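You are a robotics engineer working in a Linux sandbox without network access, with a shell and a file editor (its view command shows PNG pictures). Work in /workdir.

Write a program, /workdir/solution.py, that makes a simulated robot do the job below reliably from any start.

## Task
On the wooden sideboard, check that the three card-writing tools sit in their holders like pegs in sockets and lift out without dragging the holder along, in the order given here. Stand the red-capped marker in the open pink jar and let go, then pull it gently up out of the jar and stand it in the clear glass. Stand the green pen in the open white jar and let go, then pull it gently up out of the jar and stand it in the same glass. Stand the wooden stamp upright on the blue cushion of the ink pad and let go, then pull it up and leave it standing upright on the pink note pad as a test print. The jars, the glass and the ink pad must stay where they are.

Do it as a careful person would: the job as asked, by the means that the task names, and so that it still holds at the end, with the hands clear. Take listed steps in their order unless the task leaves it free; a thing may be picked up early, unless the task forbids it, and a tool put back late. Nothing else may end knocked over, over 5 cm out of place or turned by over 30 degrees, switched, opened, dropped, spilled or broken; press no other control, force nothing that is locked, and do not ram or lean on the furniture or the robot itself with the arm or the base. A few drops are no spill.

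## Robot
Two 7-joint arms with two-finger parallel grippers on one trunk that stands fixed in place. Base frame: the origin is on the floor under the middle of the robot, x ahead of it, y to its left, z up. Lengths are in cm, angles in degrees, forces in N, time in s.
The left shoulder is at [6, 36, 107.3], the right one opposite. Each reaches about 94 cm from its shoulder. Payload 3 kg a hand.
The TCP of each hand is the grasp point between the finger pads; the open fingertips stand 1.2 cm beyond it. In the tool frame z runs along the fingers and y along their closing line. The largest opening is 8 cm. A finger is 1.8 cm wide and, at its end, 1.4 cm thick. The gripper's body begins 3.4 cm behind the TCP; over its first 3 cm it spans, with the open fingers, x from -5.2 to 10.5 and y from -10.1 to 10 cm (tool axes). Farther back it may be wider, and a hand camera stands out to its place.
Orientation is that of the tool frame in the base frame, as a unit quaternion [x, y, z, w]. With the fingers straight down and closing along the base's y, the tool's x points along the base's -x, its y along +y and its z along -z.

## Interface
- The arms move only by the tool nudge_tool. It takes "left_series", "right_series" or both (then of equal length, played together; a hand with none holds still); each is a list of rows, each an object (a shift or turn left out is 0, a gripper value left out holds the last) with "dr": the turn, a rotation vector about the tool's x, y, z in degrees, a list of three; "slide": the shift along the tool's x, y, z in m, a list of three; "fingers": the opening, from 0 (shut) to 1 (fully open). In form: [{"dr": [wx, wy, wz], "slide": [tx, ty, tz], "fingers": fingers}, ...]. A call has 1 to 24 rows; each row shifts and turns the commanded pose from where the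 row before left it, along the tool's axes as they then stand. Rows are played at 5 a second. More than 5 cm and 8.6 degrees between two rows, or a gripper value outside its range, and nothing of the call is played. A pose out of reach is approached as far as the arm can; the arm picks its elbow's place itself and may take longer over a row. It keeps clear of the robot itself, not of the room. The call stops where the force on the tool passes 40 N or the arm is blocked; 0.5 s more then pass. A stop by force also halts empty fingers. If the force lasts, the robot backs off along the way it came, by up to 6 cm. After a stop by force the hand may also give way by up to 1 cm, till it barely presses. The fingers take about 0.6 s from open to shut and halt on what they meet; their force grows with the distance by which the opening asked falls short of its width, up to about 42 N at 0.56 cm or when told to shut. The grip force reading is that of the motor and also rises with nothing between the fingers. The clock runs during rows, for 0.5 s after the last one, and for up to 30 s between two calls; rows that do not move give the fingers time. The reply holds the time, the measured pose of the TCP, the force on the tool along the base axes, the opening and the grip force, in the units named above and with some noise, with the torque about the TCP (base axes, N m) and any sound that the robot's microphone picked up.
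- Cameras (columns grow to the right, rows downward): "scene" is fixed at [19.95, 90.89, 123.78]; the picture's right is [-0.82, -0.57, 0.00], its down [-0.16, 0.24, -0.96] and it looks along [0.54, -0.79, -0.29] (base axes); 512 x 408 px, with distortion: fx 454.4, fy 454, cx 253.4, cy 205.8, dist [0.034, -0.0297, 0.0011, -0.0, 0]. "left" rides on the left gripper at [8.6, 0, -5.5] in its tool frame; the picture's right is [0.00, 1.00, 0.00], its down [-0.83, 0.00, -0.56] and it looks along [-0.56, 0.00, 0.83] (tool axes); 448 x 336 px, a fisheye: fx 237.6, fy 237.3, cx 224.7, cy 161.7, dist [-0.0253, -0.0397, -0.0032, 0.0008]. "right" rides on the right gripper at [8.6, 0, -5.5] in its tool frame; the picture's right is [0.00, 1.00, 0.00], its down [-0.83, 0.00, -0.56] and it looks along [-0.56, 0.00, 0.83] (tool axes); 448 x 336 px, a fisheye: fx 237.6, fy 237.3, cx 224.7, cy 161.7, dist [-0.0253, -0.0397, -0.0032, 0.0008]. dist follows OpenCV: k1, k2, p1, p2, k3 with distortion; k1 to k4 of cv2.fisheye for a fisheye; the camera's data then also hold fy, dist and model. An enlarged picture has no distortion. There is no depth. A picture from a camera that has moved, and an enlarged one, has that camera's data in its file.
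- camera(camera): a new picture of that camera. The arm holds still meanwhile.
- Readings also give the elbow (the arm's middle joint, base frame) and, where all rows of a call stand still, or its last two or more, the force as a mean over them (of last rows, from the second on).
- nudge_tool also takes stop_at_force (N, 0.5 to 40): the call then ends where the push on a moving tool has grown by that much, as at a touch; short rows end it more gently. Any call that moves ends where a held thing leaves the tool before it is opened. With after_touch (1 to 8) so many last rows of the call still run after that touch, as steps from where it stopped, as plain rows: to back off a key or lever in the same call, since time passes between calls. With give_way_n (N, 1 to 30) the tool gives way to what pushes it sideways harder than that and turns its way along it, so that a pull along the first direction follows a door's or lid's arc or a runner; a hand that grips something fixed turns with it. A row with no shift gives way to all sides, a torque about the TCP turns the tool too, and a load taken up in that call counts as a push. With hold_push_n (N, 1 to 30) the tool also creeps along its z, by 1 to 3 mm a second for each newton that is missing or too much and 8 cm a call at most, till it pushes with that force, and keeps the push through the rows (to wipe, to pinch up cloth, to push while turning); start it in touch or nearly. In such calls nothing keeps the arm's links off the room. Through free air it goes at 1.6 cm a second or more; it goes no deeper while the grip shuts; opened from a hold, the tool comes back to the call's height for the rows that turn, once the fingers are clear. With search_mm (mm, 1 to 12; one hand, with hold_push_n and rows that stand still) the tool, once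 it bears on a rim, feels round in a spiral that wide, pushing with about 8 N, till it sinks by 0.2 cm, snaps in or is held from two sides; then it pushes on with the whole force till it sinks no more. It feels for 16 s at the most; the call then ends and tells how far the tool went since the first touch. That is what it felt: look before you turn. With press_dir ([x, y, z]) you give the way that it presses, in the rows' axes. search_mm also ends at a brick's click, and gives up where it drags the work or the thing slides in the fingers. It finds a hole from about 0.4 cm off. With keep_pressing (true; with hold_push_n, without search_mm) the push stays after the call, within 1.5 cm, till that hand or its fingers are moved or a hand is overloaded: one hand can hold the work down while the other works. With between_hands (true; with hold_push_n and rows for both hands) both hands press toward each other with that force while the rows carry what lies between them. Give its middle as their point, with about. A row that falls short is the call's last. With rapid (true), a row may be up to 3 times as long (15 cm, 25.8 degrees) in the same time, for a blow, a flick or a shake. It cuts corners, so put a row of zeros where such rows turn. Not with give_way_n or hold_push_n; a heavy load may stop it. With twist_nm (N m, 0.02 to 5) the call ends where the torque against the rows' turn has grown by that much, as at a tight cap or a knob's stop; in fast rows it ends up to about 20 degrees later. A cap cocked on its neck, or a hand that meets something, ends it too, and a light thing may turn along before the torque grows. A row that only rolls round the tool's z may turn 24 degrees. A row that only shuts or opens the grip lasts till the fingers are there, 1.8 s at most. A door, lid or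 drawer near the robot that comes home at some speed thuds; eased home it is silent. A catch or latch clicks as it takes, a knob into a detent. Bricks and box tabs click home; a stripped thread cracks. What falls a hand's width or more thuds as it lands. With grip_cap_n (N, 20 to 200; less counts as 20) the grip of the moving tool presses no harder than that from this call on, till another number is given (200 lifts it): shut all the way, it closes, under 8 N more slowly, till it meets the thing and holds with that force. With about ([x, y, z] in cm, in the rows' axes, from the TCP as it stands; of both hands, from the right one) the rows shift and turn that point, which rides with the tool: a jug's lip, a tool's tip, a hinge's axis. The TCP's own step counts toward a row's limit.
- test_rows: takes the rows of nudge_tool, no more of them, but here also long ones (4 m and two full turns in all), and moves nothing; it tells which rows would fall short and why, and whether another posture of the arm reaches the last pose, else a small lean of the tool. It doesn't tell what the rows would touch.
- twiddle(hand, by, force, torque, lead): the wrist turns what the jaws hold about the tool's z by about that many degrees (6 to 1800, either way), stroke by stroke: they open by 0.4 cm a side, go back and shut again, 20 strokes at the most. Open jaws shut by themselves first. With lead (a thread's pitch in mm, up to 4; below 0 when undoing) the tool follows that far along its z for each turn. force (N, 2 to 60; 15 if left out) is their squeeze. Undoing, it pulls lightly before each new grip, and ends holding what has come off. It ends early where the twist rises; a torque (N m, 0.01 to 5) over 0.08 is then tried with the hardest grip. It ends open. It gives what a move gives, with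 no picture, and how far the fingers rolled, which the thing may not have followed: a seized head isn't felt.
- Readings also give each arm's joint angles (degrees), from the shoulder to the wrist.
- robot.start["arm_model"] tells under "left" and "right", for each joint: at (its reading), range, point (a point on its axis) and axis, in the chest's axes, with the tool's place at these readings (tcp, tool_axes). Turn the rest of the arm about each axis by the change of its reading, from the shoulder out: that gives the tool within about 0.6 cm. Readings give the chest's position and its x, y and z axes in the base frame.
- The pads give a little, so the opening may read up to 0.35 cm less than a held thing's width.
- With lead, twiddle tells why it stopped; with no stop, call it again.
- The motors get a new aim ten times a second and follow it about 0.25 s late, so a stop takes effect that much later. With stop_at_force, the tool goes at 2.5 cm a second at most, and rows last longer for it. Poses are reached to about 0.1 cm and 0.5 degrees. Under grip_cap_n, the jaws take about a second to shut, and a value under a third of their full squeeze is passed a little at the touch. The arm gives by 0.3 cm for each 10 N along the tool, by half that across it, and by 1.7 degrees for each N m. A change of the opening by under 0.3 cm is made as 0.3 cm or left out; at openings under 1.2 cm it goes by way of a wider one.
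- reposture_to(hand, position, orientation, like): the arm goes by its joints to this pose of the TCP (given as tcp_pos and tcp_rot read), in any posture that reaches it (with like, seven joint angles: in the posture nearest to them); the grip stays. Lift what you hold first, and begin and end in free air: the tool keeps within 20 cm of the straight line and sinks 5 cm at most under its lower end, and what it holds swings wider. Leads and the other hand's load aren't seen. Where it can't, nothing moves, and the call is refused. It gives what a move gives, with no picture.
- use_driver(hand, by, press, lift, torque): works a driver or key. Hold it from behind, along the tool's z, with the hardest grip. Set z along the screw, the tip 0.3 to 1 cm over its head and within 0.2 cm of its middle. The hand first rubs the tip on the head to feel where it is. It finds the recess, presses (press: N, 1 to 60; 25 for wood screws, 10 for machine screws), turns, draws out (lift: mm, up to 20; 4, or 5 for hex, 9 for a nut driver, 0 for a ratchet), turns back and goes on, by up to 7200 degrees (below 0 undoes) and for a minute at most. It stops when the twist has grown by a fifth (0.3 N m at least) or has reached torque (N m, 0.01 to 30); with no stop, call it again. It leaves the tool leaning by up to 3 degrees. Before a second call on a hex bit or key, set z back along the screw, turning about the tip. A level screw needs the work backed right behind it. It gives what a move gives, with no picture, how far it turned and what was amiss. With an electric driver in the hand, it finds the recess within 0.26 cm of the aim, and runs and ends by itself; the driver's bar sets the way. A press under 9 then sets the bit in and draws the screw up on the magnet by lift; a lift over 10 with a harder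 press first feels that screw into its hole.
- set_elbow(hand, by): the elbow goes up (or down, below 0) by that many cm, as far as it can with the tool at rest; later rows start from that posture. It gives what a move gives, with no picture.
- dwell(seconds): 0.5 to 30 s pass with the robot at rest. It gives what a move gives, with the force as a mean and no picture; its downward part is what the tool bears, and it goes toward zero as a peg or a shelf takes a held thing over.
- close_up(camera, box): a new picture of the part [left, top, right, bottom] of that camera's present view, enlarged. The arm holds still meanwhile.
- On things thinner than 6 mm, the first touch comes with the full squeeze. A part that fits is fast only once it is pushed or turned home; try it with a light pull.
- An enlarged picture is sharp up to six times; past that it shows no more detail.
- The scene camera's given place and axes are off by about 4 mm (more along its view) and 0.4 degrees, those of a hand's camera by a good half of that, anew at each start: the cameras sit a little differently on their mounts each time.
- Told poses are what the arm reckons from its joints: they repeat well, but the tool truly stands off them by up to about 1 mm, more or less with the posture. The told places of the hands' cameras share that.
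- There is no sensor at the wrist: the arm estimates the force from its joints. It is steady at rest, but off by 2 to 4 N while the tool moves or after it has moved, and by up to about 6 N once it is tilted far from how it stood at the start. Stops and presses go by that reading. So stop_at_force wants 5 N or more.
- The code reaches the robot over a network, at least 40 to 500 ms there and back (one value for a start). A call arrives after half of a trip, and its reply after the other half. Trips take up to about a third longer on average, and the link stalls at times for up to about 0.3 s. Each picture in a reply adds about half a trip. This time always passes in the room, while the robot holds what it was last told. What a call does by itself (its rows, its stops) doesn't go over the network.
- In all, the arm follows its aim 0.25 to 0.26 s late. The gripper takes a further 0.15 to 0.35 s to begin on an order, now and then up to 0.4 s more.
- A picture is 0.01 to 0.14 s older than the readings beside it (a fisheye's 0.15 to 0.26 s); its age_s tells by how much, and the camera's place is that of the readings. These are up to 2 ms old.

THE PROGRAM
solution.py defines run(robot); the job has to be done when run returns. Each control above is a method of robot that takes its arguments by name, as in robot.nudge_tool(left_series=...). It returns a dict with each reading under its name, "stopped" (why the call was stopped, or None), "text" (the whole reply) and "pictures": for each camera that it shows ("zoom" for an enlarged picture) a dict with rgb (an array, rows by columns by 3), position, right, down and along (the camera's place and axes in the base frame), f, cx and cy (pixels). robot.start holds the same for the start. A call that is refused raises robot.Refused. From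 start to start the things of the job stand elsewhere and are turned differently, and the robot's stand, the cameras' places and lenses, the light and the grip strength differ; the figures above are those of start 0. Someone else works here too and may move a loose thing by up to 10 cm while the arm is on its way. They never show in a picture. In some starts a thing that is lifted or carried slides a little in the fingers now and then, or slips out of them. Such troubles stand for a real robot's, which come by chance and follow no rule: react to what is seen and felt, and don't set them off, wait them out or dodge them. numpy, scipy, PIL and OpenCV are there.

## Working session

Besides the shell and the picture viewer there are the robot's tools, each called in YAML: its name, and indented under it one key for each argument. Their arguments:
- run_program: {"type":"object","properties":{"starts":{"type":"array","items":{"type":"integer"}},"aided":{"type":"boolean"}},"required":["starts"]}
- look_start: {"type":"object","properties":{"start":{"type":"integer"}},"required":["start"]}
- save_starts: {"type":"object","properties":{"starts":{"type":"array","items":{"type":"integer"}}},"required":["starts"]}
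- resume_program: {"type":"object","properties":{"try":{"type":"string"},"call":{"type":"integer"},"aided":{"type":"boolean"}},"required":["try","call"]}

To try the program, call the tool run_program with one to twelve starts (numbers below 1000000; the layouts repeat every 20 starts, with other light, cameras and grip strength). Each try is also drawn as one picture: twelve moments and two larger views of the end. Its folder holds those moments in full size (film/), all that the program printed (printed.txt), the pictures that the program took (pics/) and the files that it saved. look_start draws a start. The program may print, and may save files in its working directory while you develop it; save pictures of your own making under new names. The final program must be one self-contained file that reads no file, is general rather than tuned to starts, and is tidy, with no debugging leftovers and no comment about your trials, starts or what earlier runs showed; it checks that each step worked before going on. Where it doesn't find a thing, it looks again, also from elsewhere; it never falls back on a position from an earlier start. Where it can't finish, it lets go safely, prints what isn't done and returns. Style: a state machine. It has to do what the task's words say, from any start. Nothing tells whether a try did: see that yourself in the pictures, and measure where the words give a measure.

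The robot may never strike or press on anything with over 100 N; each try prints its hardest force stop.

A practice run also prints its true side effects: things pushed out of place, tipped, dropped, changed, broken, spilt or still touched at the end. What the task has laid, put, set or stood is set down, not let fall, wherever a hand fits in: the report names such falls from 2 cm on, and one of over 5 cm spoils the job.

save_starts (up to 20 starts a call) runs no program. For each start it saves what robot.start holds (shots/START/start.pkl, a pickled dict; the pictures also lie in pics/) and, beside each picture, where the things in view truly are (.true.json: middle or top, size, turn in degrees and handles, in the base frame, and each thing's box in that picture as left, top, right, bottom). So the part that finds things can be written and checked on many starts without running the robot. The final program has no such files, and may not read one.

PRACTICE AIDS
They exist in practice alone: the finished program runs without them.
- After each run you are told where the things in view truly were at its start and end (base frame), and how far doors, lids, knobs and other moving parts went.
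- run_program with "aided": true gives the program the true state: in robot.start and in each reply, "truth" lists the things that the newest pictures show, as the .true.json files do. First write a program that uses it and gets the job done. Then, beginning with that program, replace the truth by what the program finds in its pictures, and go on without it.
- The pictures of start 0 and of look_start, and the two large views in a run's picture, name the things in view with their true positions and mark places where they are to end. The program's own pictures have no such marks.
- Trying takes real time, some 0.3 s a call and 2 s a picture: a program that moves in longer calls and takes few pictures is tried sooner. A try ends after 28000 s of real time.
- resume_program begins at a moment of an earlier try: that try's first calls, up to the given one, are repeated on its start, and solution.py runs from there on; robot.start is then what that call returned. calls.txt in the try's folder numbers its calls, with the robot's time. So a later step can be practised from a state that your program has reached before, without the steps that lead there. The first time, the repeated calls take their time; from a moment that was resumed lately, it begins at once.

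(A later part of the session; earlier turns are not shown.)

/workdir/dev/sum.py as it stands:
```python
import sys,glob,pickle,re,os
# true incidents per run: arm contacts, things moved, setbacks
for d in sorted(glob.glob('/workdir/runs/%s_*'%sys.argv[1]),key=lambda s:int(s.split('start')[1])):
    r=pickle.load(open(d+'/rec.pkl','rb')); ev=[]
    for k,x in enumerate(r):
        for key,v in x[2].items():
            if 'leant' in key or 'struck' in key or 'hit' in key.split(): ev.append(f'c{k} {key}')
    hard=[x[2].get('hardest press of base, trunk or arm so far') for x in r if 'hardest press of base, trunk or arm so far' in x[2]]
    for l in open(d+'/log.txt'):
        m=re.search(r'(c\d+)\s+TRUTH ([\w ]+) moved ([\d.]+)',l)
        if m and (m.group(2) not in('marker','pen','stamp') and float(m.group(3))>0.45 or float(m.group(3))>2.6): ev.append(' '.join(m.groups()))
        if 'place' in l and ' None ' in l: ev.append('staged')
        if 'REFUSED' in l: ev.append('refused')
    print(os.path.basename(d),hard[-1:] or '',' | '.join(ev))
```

run_program:
  starts: [73,76,80,82,83,84,87,88,89,90,91,93]
  aided: true

```text
start 73: the program ran to its end; ended at 438 s after 238 calls; force stops 0; side effects: none; picture: runs/017_start73/film.png
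truly, at the start (base frame, cm): marker pen middle [59.7, -27.1, 82.9], turned 43.0 degrees; empty salts jar middle [71.1, -41.8, 85.4], turned 127.0 degrees; water glass middle [97.4, -41.5, 86.6], turned 49.0 degrees; pen middle [75.9, -30.4, 82.5], turned 142.0 degrees; empty lotion jar middle [86.9, -30.7, 85.4], turned -76.0 degrees; rubber stamp middle [51.8, -69.0, 85.8], turned 30.0 degrees; ink pad top [66.6, -60.1, 83.4], turned 137.0 degrees; sticky notes middle [46.9, -48.6, 82.5], turned -27.0 degrees; ink pad middle [64.1, -62.7, 82.8], turned 137.0 degrees; narrow bubble mailer middle [34.3, -79.4, 82.3]
truly, at the end (base frame, cm): marker pen middle [96.3, -41.7, 89.2], turned -1.0 degrees; empty salts jar middle [70.9, -41.7, 85.4], turned 126.0 degrees; water glass middle [97.4, -41.5, 86.6], turned 49.0 degrees; pen middle [97.2, -40.6, 90.3], turned -87.0 degrees; empty lotion jar middle [86.9, -30.8, 85.4], turned -76.0 degrees; rubber stamp middle [46.9, -48.9, 86.8], turned 62.0 degrees; ink pad top [66.6, -60.1, 83.4], turned 137.0 degrees; sticky notes middle [46.9, -48.6, 82.5], turned -27.0 degrees; ink pad middle [64.1, -62.7, 82.8], turned 137.0 degrees; cream jar middle [33.6, 77.4, 78.5], turned -30.0 degrees
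truly, parts that move: top left sideboard drawer slides from 0 (shut) to 328 (open) mm: 0 at the start, 0 to 0 on the way, 0 at the end; middle left sideboard drawer slides from 0 (shut) to 328 (open) mm: 0 at the start, 0 to 0 on the way, 0 at the end
grasp: the fingers closed to 1.0 cm, which isn't the marker
lift: the right hand ended 6.2 cm and 0 degrees short (stopped in row 7 (right hand): the held thing left the tool; the commanded pose is now the measured one)
The marker stands in the pink jar.
lift: the right hand ended 3.7 cm and 0 degrees short (stopped in row 18 (right hand): the held thing left the tool; the commanded pose is now the measured one)
The marker lifted out, and the pink jar stayed in its place.
The marker stands in the glass.
The pen stands in the white jar.
The pen lifted out, and the white jar stayed in its place.
The pen stands in the glass.
The stamp stands on the ink pad.
The stamp lifted out, and the ink pad stayed in its place.
The stamp stands on the note pad.

start 76: the program ran to its end; ended at 434 s after 213 calls; force stops 0; side effects: none; picture: runs/017_start76/film.png
truly, at the start (base frame, cm): marker pen middle [85.6, 18.9, 82.9], turned -16.0 degrees; empty salts jar middle [76.1, 36.6, 85.4], turned 4.0 degrees; water glass middle [70.5, 25.6, 86.6], turned 26.0 degrees; pen middle [57.5, 44.9, 82.5], turned 99.0 degrees; empty lotion jar middle [71.2, 46.7, 85.4], turned -29.0 degrees; rubber stamp middle [58.6, 7.0, 85.8], turned 73.0 degrees; ink pad top [78.6, -10.8, 83.4], turned 88.0 degrees; sticky notes middle [66.8, 9.2, 82.5], turned -6.0 degrees; ink pad middle [75.0, -10.6, 82.8], turned 88.0 degrees
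truly, at the end (base frame, cm): marker pen middle [70.8, 24.3, 89.1], turned 89.0 degrees; empty salts jar middle [75.9, 36.5, 85.4], turned 3.0 degrees; water glass middle [70.5, 25.6, 86.6], turned 26.0 degrees; pen middle [69.5, 27.0, 89.0], turned -103.0 degrees; empty lotion jar middle [71.0, 46.4, 85.4], turned -30.0 degrees; rubber stamp middle [67.1, 9.3, 86.8], turned 84.0 degrees; ink pad top [78.7, -10.8, 83.4], turned 87.0 degrees; sticky notes middle [66.8, 9.2, 82.5], turned -6.0 degrees; ink pad middle [75.1, -10.7, 82.8], turned 87.0 degrees
truly, parts that move: top left sideboard drawer slides from 0 (shut) to 328 (open) mm: 0 at the start, 0 to 0 on the way, 0 at the end
The marker stands in the pink jar.
The marker lifted out, and the pink jar stayed in its place.
The marker stands in the glass.
The pen stands in the white jar.
The pen lifted out, and the white jar stayed in its place.
The pen stands in the glass.
The stamp stands on the ink pad.
The stamp lifted out, and the ink pad stayed in its place.
The stamp stands on the note pad.

start 80: the program ran to its end; ended at 881 s after 381 calls; force stops 0; side effects: stamp tipped; stamp on the floor; stamp was dropped, not set down; picture: runs/017_start80/film.png
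truly, at the start (base frame, cm): marker pen middle [56.0, 34.7, 82.9], turned 101.0 degrees; empty salts jar middle [88.8, 19.4, 85.4], turned 93.0 degrees; water glass middle [92.8, 32.9, 86.6], turned -20.0 degrees; pen middle [67.7, 31.7, 82.5], turned 33.0 degrees; empty lotion jar middle [80.1, 50.7, 85.4], turned 22.0 degrees; rubber stamp middle [64.1, 16.4, 85.8], turned -149.0 degrees; ink pad top [75.1, -4.9, 83.4], turned -18.0 degrees; sticky notes middle [61.6, 3.8, 82.5], turned 100.0 degrees; ink pad middle [76.2, -1.5, 82.8], turned -18.0 degrees; narrow bubble mailer middle [75.4, -22.0, 82.3]
truly, at the end (base frame, cm): marker pen middle [91.4, 32.8, 89.2], turned -142.0 degrees; empty salts jar middle [88.8, 19.4, 85.4], turned 93.0 degrees; water glass middle [92.8, 32.9, 86.6], turned -20.0 degrees; pen middle [94.1, 33.6, 88.8], turned -122.0 degrees; empty lotion jar middle [80.1, 50.6, 85.4], turned 22.0 degrees; rubber stamp middle [34.4, -30.8, 1.4], turned 22.0 degrees; ink pad top [75.1, -4.9, 83.4], turned -18.0 degrees; sticky notes middle [61.6, 3.8, 82.5], turned 100.0 degrees; ink pad middle [76.2, -1.5, 82.8], turned -18.0 degrees
truly, parts that move: top left sideboard drawer slides from 0 (shut) to 328 (open) mm: 0 at the start, 0 to 0 on the way, 0 at the end; middle left sideboard drawer slides from 0 (shut) to 328 (open) mm: 0 at the start, 0 to 0 on the way, 0 at the end; top middle sideboard drawer slides from 0 (shut) to 328 (open) mm: 0 at the start, 0 to 0 on the way, 0 at the end; spray bottle trigger turns from 0 (shut) to 20 (open) degrees: -0 at the start, -0 to -0 on the way, -0 at the end
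The marker stands in the pink jar.
The marker lifted out, and the pink jar stayed in its place.
The marker stands in the glass.
The pen stands in the white jar.
The pen lifted out, and the white jar stayed in its place.
The pen stands in the glass.
lift: the right hand ended 1.4 cm and 0 degrees short (stopped in row 16 (right hand): the held thing left the tool; the commanded pose is now the measured one)
carry: the right arm was stopped on its way (stopped (right hand): the held thing left the tool; the commanded pose is now the measured one)
The stamp isn't where it was.
choose: the stamp is nowhere to be seen
Not done: the stamp into or onto the ink pad.
Not done: the stamp into or onto the note pad.

start 82: the program ran to its end; ended at 403 s after 202 calls; force stops 0; side effects: none; picture: runs/017_start82/film.png
truly, at the start (base frame, cm): marker pen middle [66.3, 30.3, 82.9], turned 13.0 degrees; empty salts jar middle [74.3, 21.6, 85.4], turned 104.0 degrees; water glass middle [92.6, 37.7, 86.6], turned 179.0 degrees; pen middle [65.5, 44.8, 82.5], turned -163.0 degrees; empty lotion jar middle [90.2, 49.2, 85.4], turned -50.0 degrees; rubber stamp middle [55.7, -6.2, 85.8], turned 172.0 degrees; ink pad top [88.6, 6.3, 83.4], turned 164.0 degrees; sticky notes middle [58.9, 15.8, 82.5], turned -54.0 degrees; ink pad middle [87.6, 2.8, 82.8], turned 164.0 degrees
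truly, at the end (base frame, cm): marker pen middle [91.3, 37.6, 89.2], turned 30.0 degrees; empty salts jar middle [74.3, 21.6, 85.4], turned 104.0 degrees; water glass middle [92.6, 37.7, 86.6], turned 179.0 degrees; pen middle [94.1, 38.4, 89.0], turned -111.0 degrees; empty lotion jar middle [90.3, 49.1, 85.4], turned -50.0 degrees; rubber stamp middle [58.6, 15.7, 86.8], turned -142.0 degrees; ink pad top [88.6, 6.3, 83.4], turned 164.0 degrees; sticky notes middle [58.9, 15.8, 82.5], turned -54.0 degrees; ink pad middle [87.6, 2.8, 82.8], turned 164.0 degrees
truly, parts that move: top left sideboard drawer slides from 0 (shut) to 328 (open) mm: 0 at the start, 0 to 0 on the way, 0 at the end; middle left sideboard drawer slides from 0 (shut) to 328 (open) mm: 0 at the start, 0 to 0 on the way, 0 at the end; sideboard door turns from 0 (shut) to 108 (open) degrees: 0 at the start, 0 to 0 on the way, 0 at the end
The marker stands in the pink jar.
The marker lifted out, and the pink jar stayed in its place.
The marker stands in the glass.
The pen stands in the white jar.
The pen lifted out, and the white jar stayed in its place.
The pen stands in the glass.
The stamp stands on the ink pad.
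The stamp lifted out, and the ink pad stayed in its place.
The stamp stands on the note pad.

start 83: the program ran to its end; ended at 421 s after 205 calls; force stops 0; side effects: none; picture: runs/017_start83/film.png
truly, at the start (base frame, cm): marker pen middle [64.3, 16.5, 82.9], turned 105.0 degrees; empty salts jar middle [76.3, 14.0, 85.4], turned 16.0 degrees; water glass middle [75.7, 29.6, 86.6], turned 51.0 degrees; pen middle [59.7, 35.9, 82.5], turned -131.0 degrees; empty lotion jar middle [79.9, 41.5, 85.4], turned 49.0 degrees; rubber stamp middle [55.8, -25.1, 85.8], turned -12.0 degrees; ink pad top [83.3, 0.0, 83.4], turned -77.0 degrees; sticky notes middle [67.0, -0.1, 82.5], turned 148.0 degrees; ink pad middle [86.8, 0.8, 82.8], turned -77.0 degrees
truly, at the end (base frame, cm): marker pen middle [74.8, 29.0, 89.2], turned -150.0 degrees; empty salts jar middle [76.1, 13.9, 85.4], turned 16.0 degrees; water glass middle [75.7, 29.6, 86.6], turned 51.0 degrees; pen middle [77.7, 30.4, 89.1], turned 148.0 degrees; empty lotion jar middle [79.7, 41.4, 85.4], turned 51.0 degrees; rubber stamp middle [66.7, -0.1, 86.8], turned -122.0 degrees; ink pad top [83.2, 0.1, 83.4], turned -77.0 degrees; sticky notes middle [67.0, -0.1, 82.5], turned 148.0 degrees; ink pad middle [86.7, 0.9, 82.8], turned -77.0 degrees
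truly, parts that move: top left sideboard drawer slides from 0 (shut) to 328 (open) mm: 0 at the start, 0 to 0 on the way, 0 at the end; middle left sideboard drawer slides from 0 (shut) to 328 (open) mm: 0 at the start, 0 to 0 on the way, 0 at the end; top middle sideboard drawer slides from 0 (shut) to 328 (open) mm: 0 at the start, 0 to 0 on the way, 0 at the end
The marker stands in the pink jar.
The marker lifted out, and the pink jar stayed in its place.
The marker stands in the glass.
The pen stands in the white jar.
The pen lifted out, and the white jar stayed in its place.
The pen stands in the glass.
The stamp stands on the ink pad.
The stamp lifted out, and the ink pad stayed in its place.
The stamp stands on the note pad.

start 84: the program ran to its end; ended at 403 s after 211 calls; force stops 0; side effects: none; picture: runs/017_start84/film.png
truly, at the start (base frame, cm): marker pen middle [56.4, 8.4, 82.9], turned 75.0 degrees; empty salts jar middle [77.4, 28.1, 85.4], turned -114.0 degrees; water glass middle [60.5, 24.8, 86.6], turned 5.0 degrees; pen middle [73.2, 45.0, 82.5], turned 16.0 degrees; empty lotion jar middle [82.5, 12.7, 85.4], turned -16.0 degrees; rubber stamp middle [55.5, -16.6, 85.8], turned -179.0 degrees; ink pad top [87.8, -6.1, 83.4], turned 15.0 degrees; sticky notes middle [62.2, -4.7, 82.5], turned -86.0 degrees; ink pad middle [86.9, -2.6, 82.8], turned 15.0 degrees; narrow bubble mailer middle [75.4, -27.0, 82.3]
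truly, at the end (base frame, cm): marker pen middle [60.4, 23.7, 89.2], turned -88.0 degrees; empty salts jar middle [77.2, 28.1, 85.4], turned -114.0 degrees; water glass middle [60.5, 24.8, 86.6], turned 5.0 degrees; pen middle [58.9, 23.7, 89.8], turned 125.0 degrees; empty lotion jar middle [82.7, 12.7, 85.4], turned -16.0 degrees; rubber stamp middle [62.3, -5.0, 86.8], turned 6.0 degrees; ink pad top [87.8, -6.1, 83.4], turned 15.0 degrees; sticky notes middle [62.2, -4.7, 82.5], turned -86.0 degrees; ink pad middle [86.9, -2.6, 82.8], turned 15.0 degrees
truly, parts that move: top left sideboard drawer slides from 0 (shut) to 328 (open) mm: 0 at the start, 0 to 0 on the way, 0 at the end; sideboard door turns from 0 (shut) to 108 (open) degrees: 0 at the start, 0 to 0 on the way, 0 at the end; top middle sideboard drawer slides from 0 (shut) to 328 (open) mm: 0 at the start, 0 to 0 on the way, 0 at the end
The marker stands in the pink jar.
The marker lifted out, and the pink jar stayed in its place.
The marker stands in the glass.
The pen stands in the white jar.
The pen lifted out, and the white jar stayed in its place.
The pen stands in the glass.
The stamp stands on the ink pad.
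The stamp lifted out, and the ink pad stayed in its place.
The stamp stands on the note pad.

start 87: the program ran to its end; ended at 461 s after 208 calls; force stops 0; side effects: none; picture: runs/017_start87/film.png
truly, at the start (base frame, cm): marker pen middle [57.6, 12.9, 82.9], turned 96.0 degrees; empty salts jar middle [65.0, 12.9, 85.4], turned -18.0 degrees; water glass middle [85.4, 39.3, 86.6], turned 55.0 degrees; pen middle [56.6, 41.6, 82.5], turned -84.0 degrees; empty lotion jar middle [70.9, 43.7, 85.4], turned 99.0 degrees; rubber stamp middle [56.2, -35.8, 85.8], turned -8.0 degrees; ink pad top [78.8, -1.6, 83.4], turned 76.0 degrees; sticky notes middle [56.5, -9.1, 82.5], turned -107.0 degrees; ink pad middle [75.3, -0.7, 82.8], turned 76.0 degrees; narrow bubble mailer middle [75.4, -27.0, 82.3]
truly, at the end (base frame, cm): marker pen middle [84.6, 38.6, 89.3], turned -155.0 degrees; empty salts jar middle [64.7, 12.7, 85.4], turned -17.0 degrees; water glass middle [85.4, 39.3, 86.6], turned 55.0 degrees; pen middle [86.5, 40.3, 89.0], turned 178.0 degrees; empty lotion jar middle [70.9, 43.6, 85.4], turned 100.0 degrees; rubber stamp middle [56.2, -9.2, 86.8], turned -107.0 degrees; ink pad top [78.8, -1.6, 83.4], turned 76.0 degrees; sticky notes middle [56.5, -9.1, 82.5], turned -107.0 degrees; ink pad middle [75.3, -0.7, 82.8], turned 76.0 degrees
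truly, parts that move: top left sideboard drawer slides from 0 (shut) to 328 (open) mm: 0 at the start, 0 to 0 on the way, 0 at the end; top middle sideboard drawer slides from 0 (shut) to 328 (open) mm: 0 at the start, 0 to 0 on the way, 0 at the end
The marker stands in the pink jar.
The marker lifted out, and the pink jar stayed in its place.
The marker stands in the glass.
The pen stands in the white jar.
The pen lifted out, and the white jar stayed in its place.
The pen stands in the glass.
The stamp stands on the ink pad.
The stamp lifted out, and the ink pad stayed in its place.
The stamp stands on the note pad.

start 88: the program ran to its end; ended at 426 s after 209 calls; force stops 0; side effects: none; picture: runs/017_start88/film.png
truly, at the start (base frame, cm): marker pen middle [54.4, 28.7, 82.9], turned 92.0 degrees; empty salts jar middle [83.0, 48.3, 85.4], turned -5.0 degrees; water glass middle [87.8, 21.1, 86.6], turned 96.0 degrees; pen middle [59.5, 43.5, 82.5], turned 32.0 degrees; empty lotion jar middle [76.8, 35.5, 85.4], turned -5.0 degrees; rubber stamp middle [57.2, 3.2, 85.8], turned 122.0 degrees; ink pad top [78.5, -4.4, 83.4], turned -46.0 degrees; sticky notes middle [76.1, 24.1, 82.5], turned -103.0 degrees; ink pad middle [81.1, -1.9, 82.8], turned -46.0 degrees
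truly, at the end (base frame, cm): marker pen middle [88.4, 20.2, 89.2], turned -61.0 degrees; empty salts jar middle [82.9, 48.1, 85.4], turned -4.0 degrees; water glass middle [87.8, 21.1, 86.6], turned 96.0 degrees; pen middle [86.7, 22.3, 89.1], turned -97.0 degrees; empty lotion jar middle [76.6, 35.5, 85.4], turned -4.0 degrees; rubber stamp middle [76.0, 24.2, 86.8], turned -13.0 degrees; ink pad top [78.5, -4.4, 83.4], turned -46.0 degrees; sticky notes middle [76.1, 24.1, 82.5], turned -103.0 degrees; ink pad middle [81.1, -1.9, 82.8], turned -46.0 degrees
truly, parts that move: top left sideboard drawer slides from 0 (shut) to 328 (open) mm: 0 at the start, 0 to 0 on the way, 0 at the end
The marker stands in the pink jar.
The marker lifted out, and the pink jar stayed in its place.
The marker stands in the glass.
The pen stands in the white jar.
The pen lifted out, and the white jar stayed in its place.
The pen stands in the glass.
The stamp stands on the ink pad.
The stamp lifted out, and the ink pad stayed in its place.
The stamp stands on the note pad.

start 89: the program ran to its end; ended at 455 s after 233 calls; force stops 0; side effects: none; picture: runs/017_start89/film.png
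truly, at the start (base frame, cm): marker pen middle [57.7, 29.9, 82.9], turned -118.0 degrees; empty salts jar middle [66.4, 25.8, 85.4], turned -174.0 degrees; water glass middle [82.6, 26.3, 86.6], turned 79.0 degrees; pen middle [79.6, 52.7, 82.5], turned -51.0 degrees; empty lotion jar middle [66.8, 44.4, 85.4], turned -120.0 degrees; rubber stamp middle [77.2, -6.0, 85.8], turned 15.0 degrees; ink pad top [83.0, 12.3, 83.4], turned -121.0 degrees; sticky notes middle [60.3, 4.4, 82.5], turned -162.0 degrees; ink pad middle [86.1, 10.4, 82.8], turned -121.0 degrees
truly, at the end (base frame, cm): marker pen middle [82.5, 27.5, 89.1], turned 88.0 degrees; empty salts jar middle [66.4, 25.8, 85.4], turned -174.0 degrees; water glass middle [82.6, 26.3, 86.6], turned 79.0 degrees; pen middle [82.3, 24.6, 89.1], turned 28.0 degrees; empty lotion jar middle [66.7, 44.4, 85.4], turned -120.0 degrees; rubber stamp middle [60.5, 4.4, 86.8], turned -72.0 degrees; ink pad top [83.0, 12.3, 83.4], turned -121.0 degrees; sticky notes middle [60.3, 4.4, 82.5], turned -162.0 degrees; ink pad middle [86.1, 10.4, 82.8], turned -121.0 degrees
truly, parts that move: top left sideboard drawer slides from 0 (shut) to 328 (open) mm: 0 at the start, 0 to 0 on the way, 0 at the end
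grasp: the hand met something on its way to the marker
The marker stands in the pink jar.
The marker lifted out, and the pink jar stayed in its place.
set_down: the marker didn't come to rest where it should
The marker stands in the glass.
The pen stands in the white jar.
The pen lifted out, and the white jar stayed in its place.
The pen stands in the glass.
The stamp stands on the ink pad.
The stamp lifted out, and the ink pad stayed in its place.
The stamp stands on the note pad.

start 90: the program ran to its end; ended at 400 s after 206 calls; force stops 0; side effects: none; picture: runs/017_start90/film.png
truly, at the start (base frame, cm): marker pen middle [31.5, 50.5, 82.9], turned -37.0 degrees; empty salts jar middle [38.6, 55.7, 85.4], turned -36.0 degrees; water glass middle [34.6, 92.1, 86.6], turned 83.0 degrees; pen middle [21.8, 82.2, 82.5], turned 141.0 degrees; empty lotion jar middle [42.4, 80.2, 85.4], turned 139.0 degrees; rubber stamp middle [49.3, 46.0, 85.8], turned -155.0 degrees; ink pad top [61.4, 48.2, 83.4], turned -51.0 degrees; sticky notes middle [39.7, 41.1, 82.5], turned 42.0 degrees; ink pad middle [64.2, 50.5, 82.8], turned -51.0 degrees
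truly, at the end (base frame, cm): marker pen middle [33.6, 91.2, 89.1], turned -163.0 degrees; empty salts jar middle [38.6, 55.7, 85.4], turned -36.0 degrees; water glass middle [34.6, 92.1, 86.6], turned 83.0 degrees; pen middle [35.9, 92.8, 89.0], turned 166.0 degrees; empty lotion jar middle [42.4, 80.2, 85.4], turned 139.0 degrees; rubber stamp middle [39.6, 41.2, 86.8], turned 50.0 degrees; ink pad top [61.4, 48.2, 83.4], turned -50.0 degrees; sticky notes middle [39.8, 41.1, 82.5], turned 42.0 degrees; ink pad middle [64.2, 50.4, 82.8], turned -50.0 degrees
truly, parts that move: top left sideboard drawer slides from 0 (shut) to 328 (open) mm: 0 at the start, 0 to 0 on the way, 0 at the end
The marker stands in the pink jar.
The marker lifted out, and the pink jar stayed in its place.
The marker stands in the glass.
The pen stands in the white jar.
The pen lifted out, and the white jar stayed in its place.
The pen stands in the glass.
The stamp stands on the ink pad.
The stamp lifted out, and the ink pad stayed in its place.
The stamp stands on the note pad.

start 91: the program ran to its end; ended at 407 s after 198 calls; force stops 0; side effects: none; picture: runs/017_start91/film.png
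truly, at the start (base frame, cm): marker pen middle [56.3, 35.0, 82.9], turned 109.0 degrees; empty salts jar middle [82.9, 40.7, 85.4], turned -28.0 degrees; water glass middle [92.6, 21.1, 86.6], turned 47.0 degrees; pen middle [75.5, 47.0, 82.5], turned 178.0 degrees; empty lotion jar middle [62.7, 48.0, 85.4], turned 132.0 degrees; rubber stamp middle [58.0, -9.4, 85.8], turned 42.0 degrees; ink pad top [76.1, 4.3, 83.4], turned -19.0 degrees; sticky notes middle [62.4, 16.8, 82.5], turned -40.0 degrees; ink pad middle [77.3, 7.7, 82.8], turned -19.0 degrees
truly, at the end (base frame, cm): marker pen middle [91.8, 21.8, 89.2], turned -33.0 degrees; empty salts jar middle [82.9, 40.7, 85.4], turned -27.0 degrees; water glass middle [92.6, 21.1, 86.6], turned 47.0 degrees; pen middle [93.5, 19.5, 89.1], turned -12.0 degrees; empty lotion jar middle [62.7, 48.0, 85.4], turned 132.0 degrees; rubber stamp middle [62.8, 16.6, 86.8], turned -127.0 degrees; ink pad top [76.1, 4.3, 83.4], turned -19.0 degrees; sticky notes middle [62.4, 16.8, 82.5], turned -39.0 degrees; ink pad middle [77.3, 7.7, 82.8], turned -19.0 degrees
truly, parts that move: top left sideboard drawer slides from 0 (shut) to 328 (open) mm: 0 at the start, 0 to 0 on the way, 0 at the end; middle left sideboard drawer slides from 0 (shut) to 328 (open) mm: 0 at the start, 0 to 0 on the way, 0 at the end; sideboard door turns from 0 (shut) to 108 (open) degrees: 0 at the start, 0 to 0 on the way, 0 at the end
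The marker stands in the pink jar.
The marker lifted out, and the pink jar stayed in its place.
The marker stands in the glass.
The pen stands in the white jar.
The pen lifted out, and the white jar stayed in its place.
The pen stands in the glass.
The stamp stands on the ink pad.
The stamp lifted out, and the ink pad stayed in its place.
The stamp stands on the note pad.

start 93: the program ran to its end; ended at 395 s after 205 calls; force stops 0; side effects: none; picture: runs/017_start93/film.png
truly, at the start (base frame, cm): marker pen middle [59.7, -27.1, 82.9], turned 43.0 degrees; empty salts jar middle [71.1, -41.8, 85.4], turned 127.0 degrees; water glass middle [97.4, -41.5, 86.6], turned 49.0 degrees; pen middle [75.9, -30.4, 82.5], turned 142.0 degrees; empty lotion jar middle [86.9, -30.7, 85.4], turned -76.0 degrees; rubber stamp middle [51.8, -69.0, 85.8], turned 30.0 degrees; ink pad top [66.6, -60.1, 83.4], turned 137.0 degrees; sticky notes middle [46.9, -48.6, 82.5], turned -27.0 degrees; ink pad middle [64.1, -62.7, 82.8], turned 137.0 degrees
truly, at the end (base frame, cm): marker pen middle [96.2, -41.5, 89.1], turned 177.0 degrees; empty salts jar middle [70.8, -41.7, 85.4], turned 126.0 degrees; water glass middle [97.4, -41.5, 86.6], turned 49.0 degrees; pen middle [96.9, -42.5, 90.2], turned 104.0 degrees; empty lotion jar middle [87.0, -30.9, 85.4], turned -76.0 degrees; rubber stamp middle [47.2, -48.7, 86.8], turned -119.0 degrees; ink pad top [66.6, -60.1, 83.4], turned 137.0 degrees; sticky notes middle [46.9, -48.6, 82.5], turned -27.0 degrees; ink pad middle [64.1, -62.8, 82.8], turned 137.0 degrees
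truly, parts that move: top left sideboard drawer slides from 0 (shut) to 328 (open) mm: 0 at the start, 0 to 0 on the way, 0 at the end; middle left sideboard drawer slides from 0 (shut) to 328 (open) mm: 0 at the start, 0 to 0 on the way, 0 at the end
The marker stands in the pink jar.
The marker lifted out, and the pink jar stayed in its place.
The marker stands in the glass.
The pen stands in the white jar.
The pen lifted out, and the white jar stayed in its place.
The pen stands in the glass.
The stamp stands on the ink pad.
The stamp lifted out, and the ink pad stayed in its place.
The stamp stands on the note pad.
```

```bash
cd /workdir; ls; ls src dev; wc -l src/*.py; python3 dev/sum.py 017; dev/inc 017_start80 12 30 | head -150
```

```text
dev
pics
runs
shots
solution.py
src
src_bak3
src_bak4
start0
dev:
base.py
c1.py
c2.py
cupset.py
d1.py
d2.py
d3.py
d4.py
e1.py
e10.py
e11.py
e2.py
e3.py
e4.py
e5.py
e6.py
e7.py
e8.py
e9.py
exp1.py
exp2.py
fault.py
g1.py
g2.py
g3.py
h1.py
h2.py
hook.py
inc
index.pkl
j1.py
j2.py
j3.py
j4.py
j5.py
j6.py
j7.py
k1.py
k2.py
k3.py
lg
lib.py
lint.py
lst.py
m.png
m0.png
m1.png
m2.png
m3.png
m4.png
mk.sh
mkset.py
mont.py
p1.py
p2.py
p3.py
p4.py
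p5.py
q1.py
q2.py
q3.py
q4.py
q5.py
q6.py
q7.py
q8.pkl
q8.py
q9.py
rec.py
resume.py
sh1.py
sol.py
sub.py
sum.py
t.png
t2.png
tile.py
truth.py
v1.py
v2.py
v3.py
v4.py
views.pkl

src:
1_geometry.py
2_models.py
3_arm.py
4_vision.py
5_planning.py
6_finding.py
7_rig.py
8_lookout.py
9_job.py
  118 src/1_geometry.py
  180 src/2_models.py
  110 src/3_arm.py
  235 src/4_vision.py
  420 src/5_planning.py
  212 src/6_finding.py
  142 src/7_rig.py
  175 src/8_lookout.py
  284 src/9_job.py
 1876 total
017_start73  c15 marker 5.9
017_start76  
017_start80  c179 stamp 82.1
017_start82  
017_start83  
017_start84  
017_start87  
017_start88  
017_start89  c15 marker 6.2
017_start90  
017_start91  
017_start93  
 281.3 c140 note ink pad score 0.71 seen 1.0 blur inf err [ 0.3 -0.1 0. ] dyaw 0
 281.3 c140 measured ink pad True
 285.1 c142 note stamp score 0.94 seen 1.0 blur inf err [ 0.1 -0.3 0. ] dyaw 1 tilt 0/0
 285.1 c142 note stamp score 0.94 seen 1.0 blur 34 err [ 0.1 -0.3 0. ] dyaw 1 tilt 0/0
 285.1 c142 measured stamp True
 285.1 c142 pick right s5.7 b0 w 2.8 cost 0.0 open 6.0 flip 0
 285.1 c142 APPROACH ('stamp', 'ink pad')
 304.1 c149 note stamp score 0.98 seen 1.0 blur 20 err [0. 0. 0.] dyaw 0 tilt 0/0
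 304.1 c149 GRASP ('stamp', 'ink pad')
 314.1 c153 width 2.77 force 32.6 plan err [0. 0. 0.] dyaw -1 tilt 0/1
 314.1 c153 LIFT ('stamp', 'ink pad')
 314.1 c154 stopped: row 16 (right hand): the held thing left the tool
 317.8 c154 !!! SETBACK LIFT the right hand ended 1.4 cm and 0 degrees short (row 16 (right hand): the held thing left the tool
 317.8 c154 RECOVER ('stamp', 'ink pad')
 317.8 c154 note stamp score 0.00 seen 0.0 blur inf err [-0.4 -0.2 -0.2] dyaw -24 tilt 0/2
 319.5 c155 CHOOSE ('stamp', 'ink pad')
 321.3 c157 note ink pad score 0.74 seen 1.0 blur inf err [ 0.2 -0.6 0. ] dyaw 0
 321.3 c157 measured ink pad True
 333.5 c163 note stamp score 1.07 seen 1.0 blur inf err [-0. -0.2 0. ] dyaw -1 tilt 0/0
 333.5 c163 note stamp score 1.07 seen 1.0 blur 34 err [-0. -0.2 0. ] dyaw -1 tilt 0/0
 333.5 c163 measured stamp True
 333.5 c163 pick right s5.7 b0 w 2.8 cost 0.0 open 6.0 flip 0
 333.5 c163 APPROACH ('stamp', 'ink pad')
 350.1 c170 note stamp score 0.95 seen 1.0 blur 20 err [-0.2 -0. 0. ] dyaw 0 tilt 0/0
 350.1 c170 GRASP ('stamp', 'ink pad')
 359.1 c173 width 2.77 force 33.1 plan err [-0.1 -0.1 -0.1] dyaw 0 tilt 0/1
 359.1 c173 LIFT ('stamp', 'ink pad')
 363.6 c174 INSPECT ('stamp', 'ink pad')
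 363.6 c176 in hand w 2.77 s5.7 b0 err [-0.1 -0.1 -0.1] dya kept
 363.6 c176 CARRY ('stamp', 'ink pad')
 366.4 c178 stopped: stopped (right hand): the held thing left the tool
 366.4 c178 TEXT ['heard: thud']
 367.1 c178 !!! SETBACK CARRY the right arm was stopped on its way (stopped (right hand): the held thing left the tool
 367.1 c178 RECOVER ('stamp', 'ink pad')
 367.1 c178 note stamp score 0.00 seen 0.0 blur inf err [16.7 0.4 22.1] dyaw -27 tilt 0/72
 367.1 c179 TRUTH stamp moved 82.1 [44.4 21.8 63.7] -> [ 34.4 -30.8 1.4] yaw 27.0 22.0 tilt 89
 367.1 c179 TEXT ['heard: thud']
 369.0 c179 CHOOSE ('stamp', 'ink pad')
 371.2 c181 note ink pad score 0.71 seen 1.0 blur inf err [ 0.2 -0.5 0. ] dyaw 0
 371.2 c181 measured ink pad True
 394.7 c192 note stamp score 0.43 seen 1.7 blur inf err [17.4 54. 84.4] dyaw 72 tilt 0/89
 407.5 c196 measured stamp False
 413.4 c200 note stamp score 0.52 seen 1.0 blur inf err [64.6 19.4 82.9] dyaw -40 tilt 110/89
 435.4 c209 measured stamp False
 447.4 c216 note stamp score 0.64 seen 0.5 blur inf err [50.5 4.1 82.1] dyaw -43 tilt 89/89
 458.8 c221 note stamp score 0.43 seen 1.0 blur inf err [ 46.1 -10.7 82.9] dyaw -11 tilt 110/89
 484.1 c229 note stamp score 0.47 seen 2.0 blur inf err [ 38.5 -10.6 84.4] dyaw -25 tilt 0/89
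 484.1 c229 note stamp score 0.47 seen 2.0 blur 34 err [ 38.5 -10.6 84.4] dyaw -25 tilt 0/89
 484.1 c229 measured stamp True
 484.1 c229 pick right s5.7 b0 w 2.8 cost 0.0 open 6.0 flip 0
 484.1 c229 APPROACH ('stamp', 'ink pad')
 494.6 c233 CHOOSE ('stamp', 'ink pad')
 502.9 c238 note stamp score 0.40 seen 2.0 blur inf err [ 39.3 -20.9 84.4] dyaw -26 tilt 0/89
 508.4 c240 note stamp score 0.42 seen 2.0 blur inf err [ 39.2 -21.2 84.4] dyaw -21 tilt 0/89
 518.7 c243 measured stamp False
 524.4 c246 note stamp score 0.47 seen 0.8 blur inf err [ 48. -13. 84.4] dyaw 63 tilt 0/89
 530.1 c248 note stamp score 0.47 seen 1.0 blur inf err [ 47.8 -13.1 84.4] dyaw 62 tilt 0/89
 544.8 c254 note stamp score 0.47 seen 2.0 blur inf err [ 42. -21.4 84.4] dyaw -27 tilt 0/89
 549.9 c256 measured stamp False
 557.2 c260 note stamp score 0.46 seen 1.0 blur inf err [ 35.6 -10.3 84.4] dyaw -28 tilt 0/89
 579.6 c267 measured stamp False
 594.9 c273 note stamp score 0.44 seen 1.0 blur inf err [ 45.1 -11.2 82.1] dyaw -66 tilt 89/89
 607.2 c278 note stamp score 0.50 seen 1.0 blur inf err [ 34.1 -20.8 82.9] dyaw -38 tilt 110/89
--
 691.0 c309 note stamp score 0.57 seen 0.5 blur inf err [16.8 7. 82.1] dyaw 21 tilt 89/89
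 699.1 c312 note stamp score 0.42 seen 1.0 blur inf err [16.3 25.6 82.1] dyaw -70 tilt 89/89
 702.0 c314 note stamp score 0.40 seen 2.0 blur inf err [17.6 15. 82.9] dyaw 72 tilt 110/89
 717.4 c320 measured stamp False
 723.8 c323 note stamp score 0.41 seen 0.5 blur inf err [35.8 -1.3 84.4] dyaw -17 tilt 0/89
 730.9 c325 note stamp score 0.46 seen 1.0 blur inf err [ 32.7 -12. 82.9] dyaw 55 tilt 110/89
 746.5 c330 note stamp score 0.44 seen 1.4 blur inf err [17. -1.1 82.9] dyaw -87 tilt 110/89
 757.7 c333 measured stamp False
 770.5 c339 note stamp score 0.59 seen 0.6 blur inf err [45.8 15.4 82.1] dyaw -26 tilt 89/89
 806.9 c350 measured stamp False
 823.7 c357 note stamp score 0.84 seen 1.0 blur inf err [49.8 19.1 82.1] dyaw -36 tilt 89/89
 847.5 c367 measured stamp False
 847.5 c367 !!! SETBACK CHOOSE the stamp is nowhere to be seen
 847.5 c367 RECOVER ('stamp', 'ink pad')
 847.5 c367 CHOOSE ('stamp', 'ink pad')
 847.5 c367 REVIEW ('stamp', 'ink pad')
 854.1 c371 note marker in glass score 1.07 seen 1.0 blur inf err [-0.2 0.2 0.2] yaw -162/-142 slope 61/56
 861.5 c374 note marker in glass score 1.02 seen 2.0 blur inf err [ 0.1 -0.2 -0.4] yaw -146/-142 slope 58/56
 861.5 c374 note marker in glass score 1.02 seen 2.0 blur 34 err [ 0.1 -0.2 -0.4] yaw -147/-142 slope 58/56
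 861.5 c374 measured marker True
 867.9 c376 note pen in glass score 1.15 seen 1.0 blur inf err [-0.1 0.1 0.8] yaw -94/-122 slope -61/77
 872.1 c378 note pen in glass score 1.03 seen 2.0 blur inf err [0.1 0.1 0.4] yaw -121/-122 slope -54/77
 872.1 c378 note pen in glass score 1.03 seen 2.0 blur 34 err [0.1 0.1 0.4] yaw -121/-122 slope -54/77
 872.1 c378 measured pen True
 872.1 c378 CHOOSE ('stamp', 'ink pad')
 872.1 c378 FINISH ('stamp', 'ink pad')
 880.5 c381 END real 2061
```

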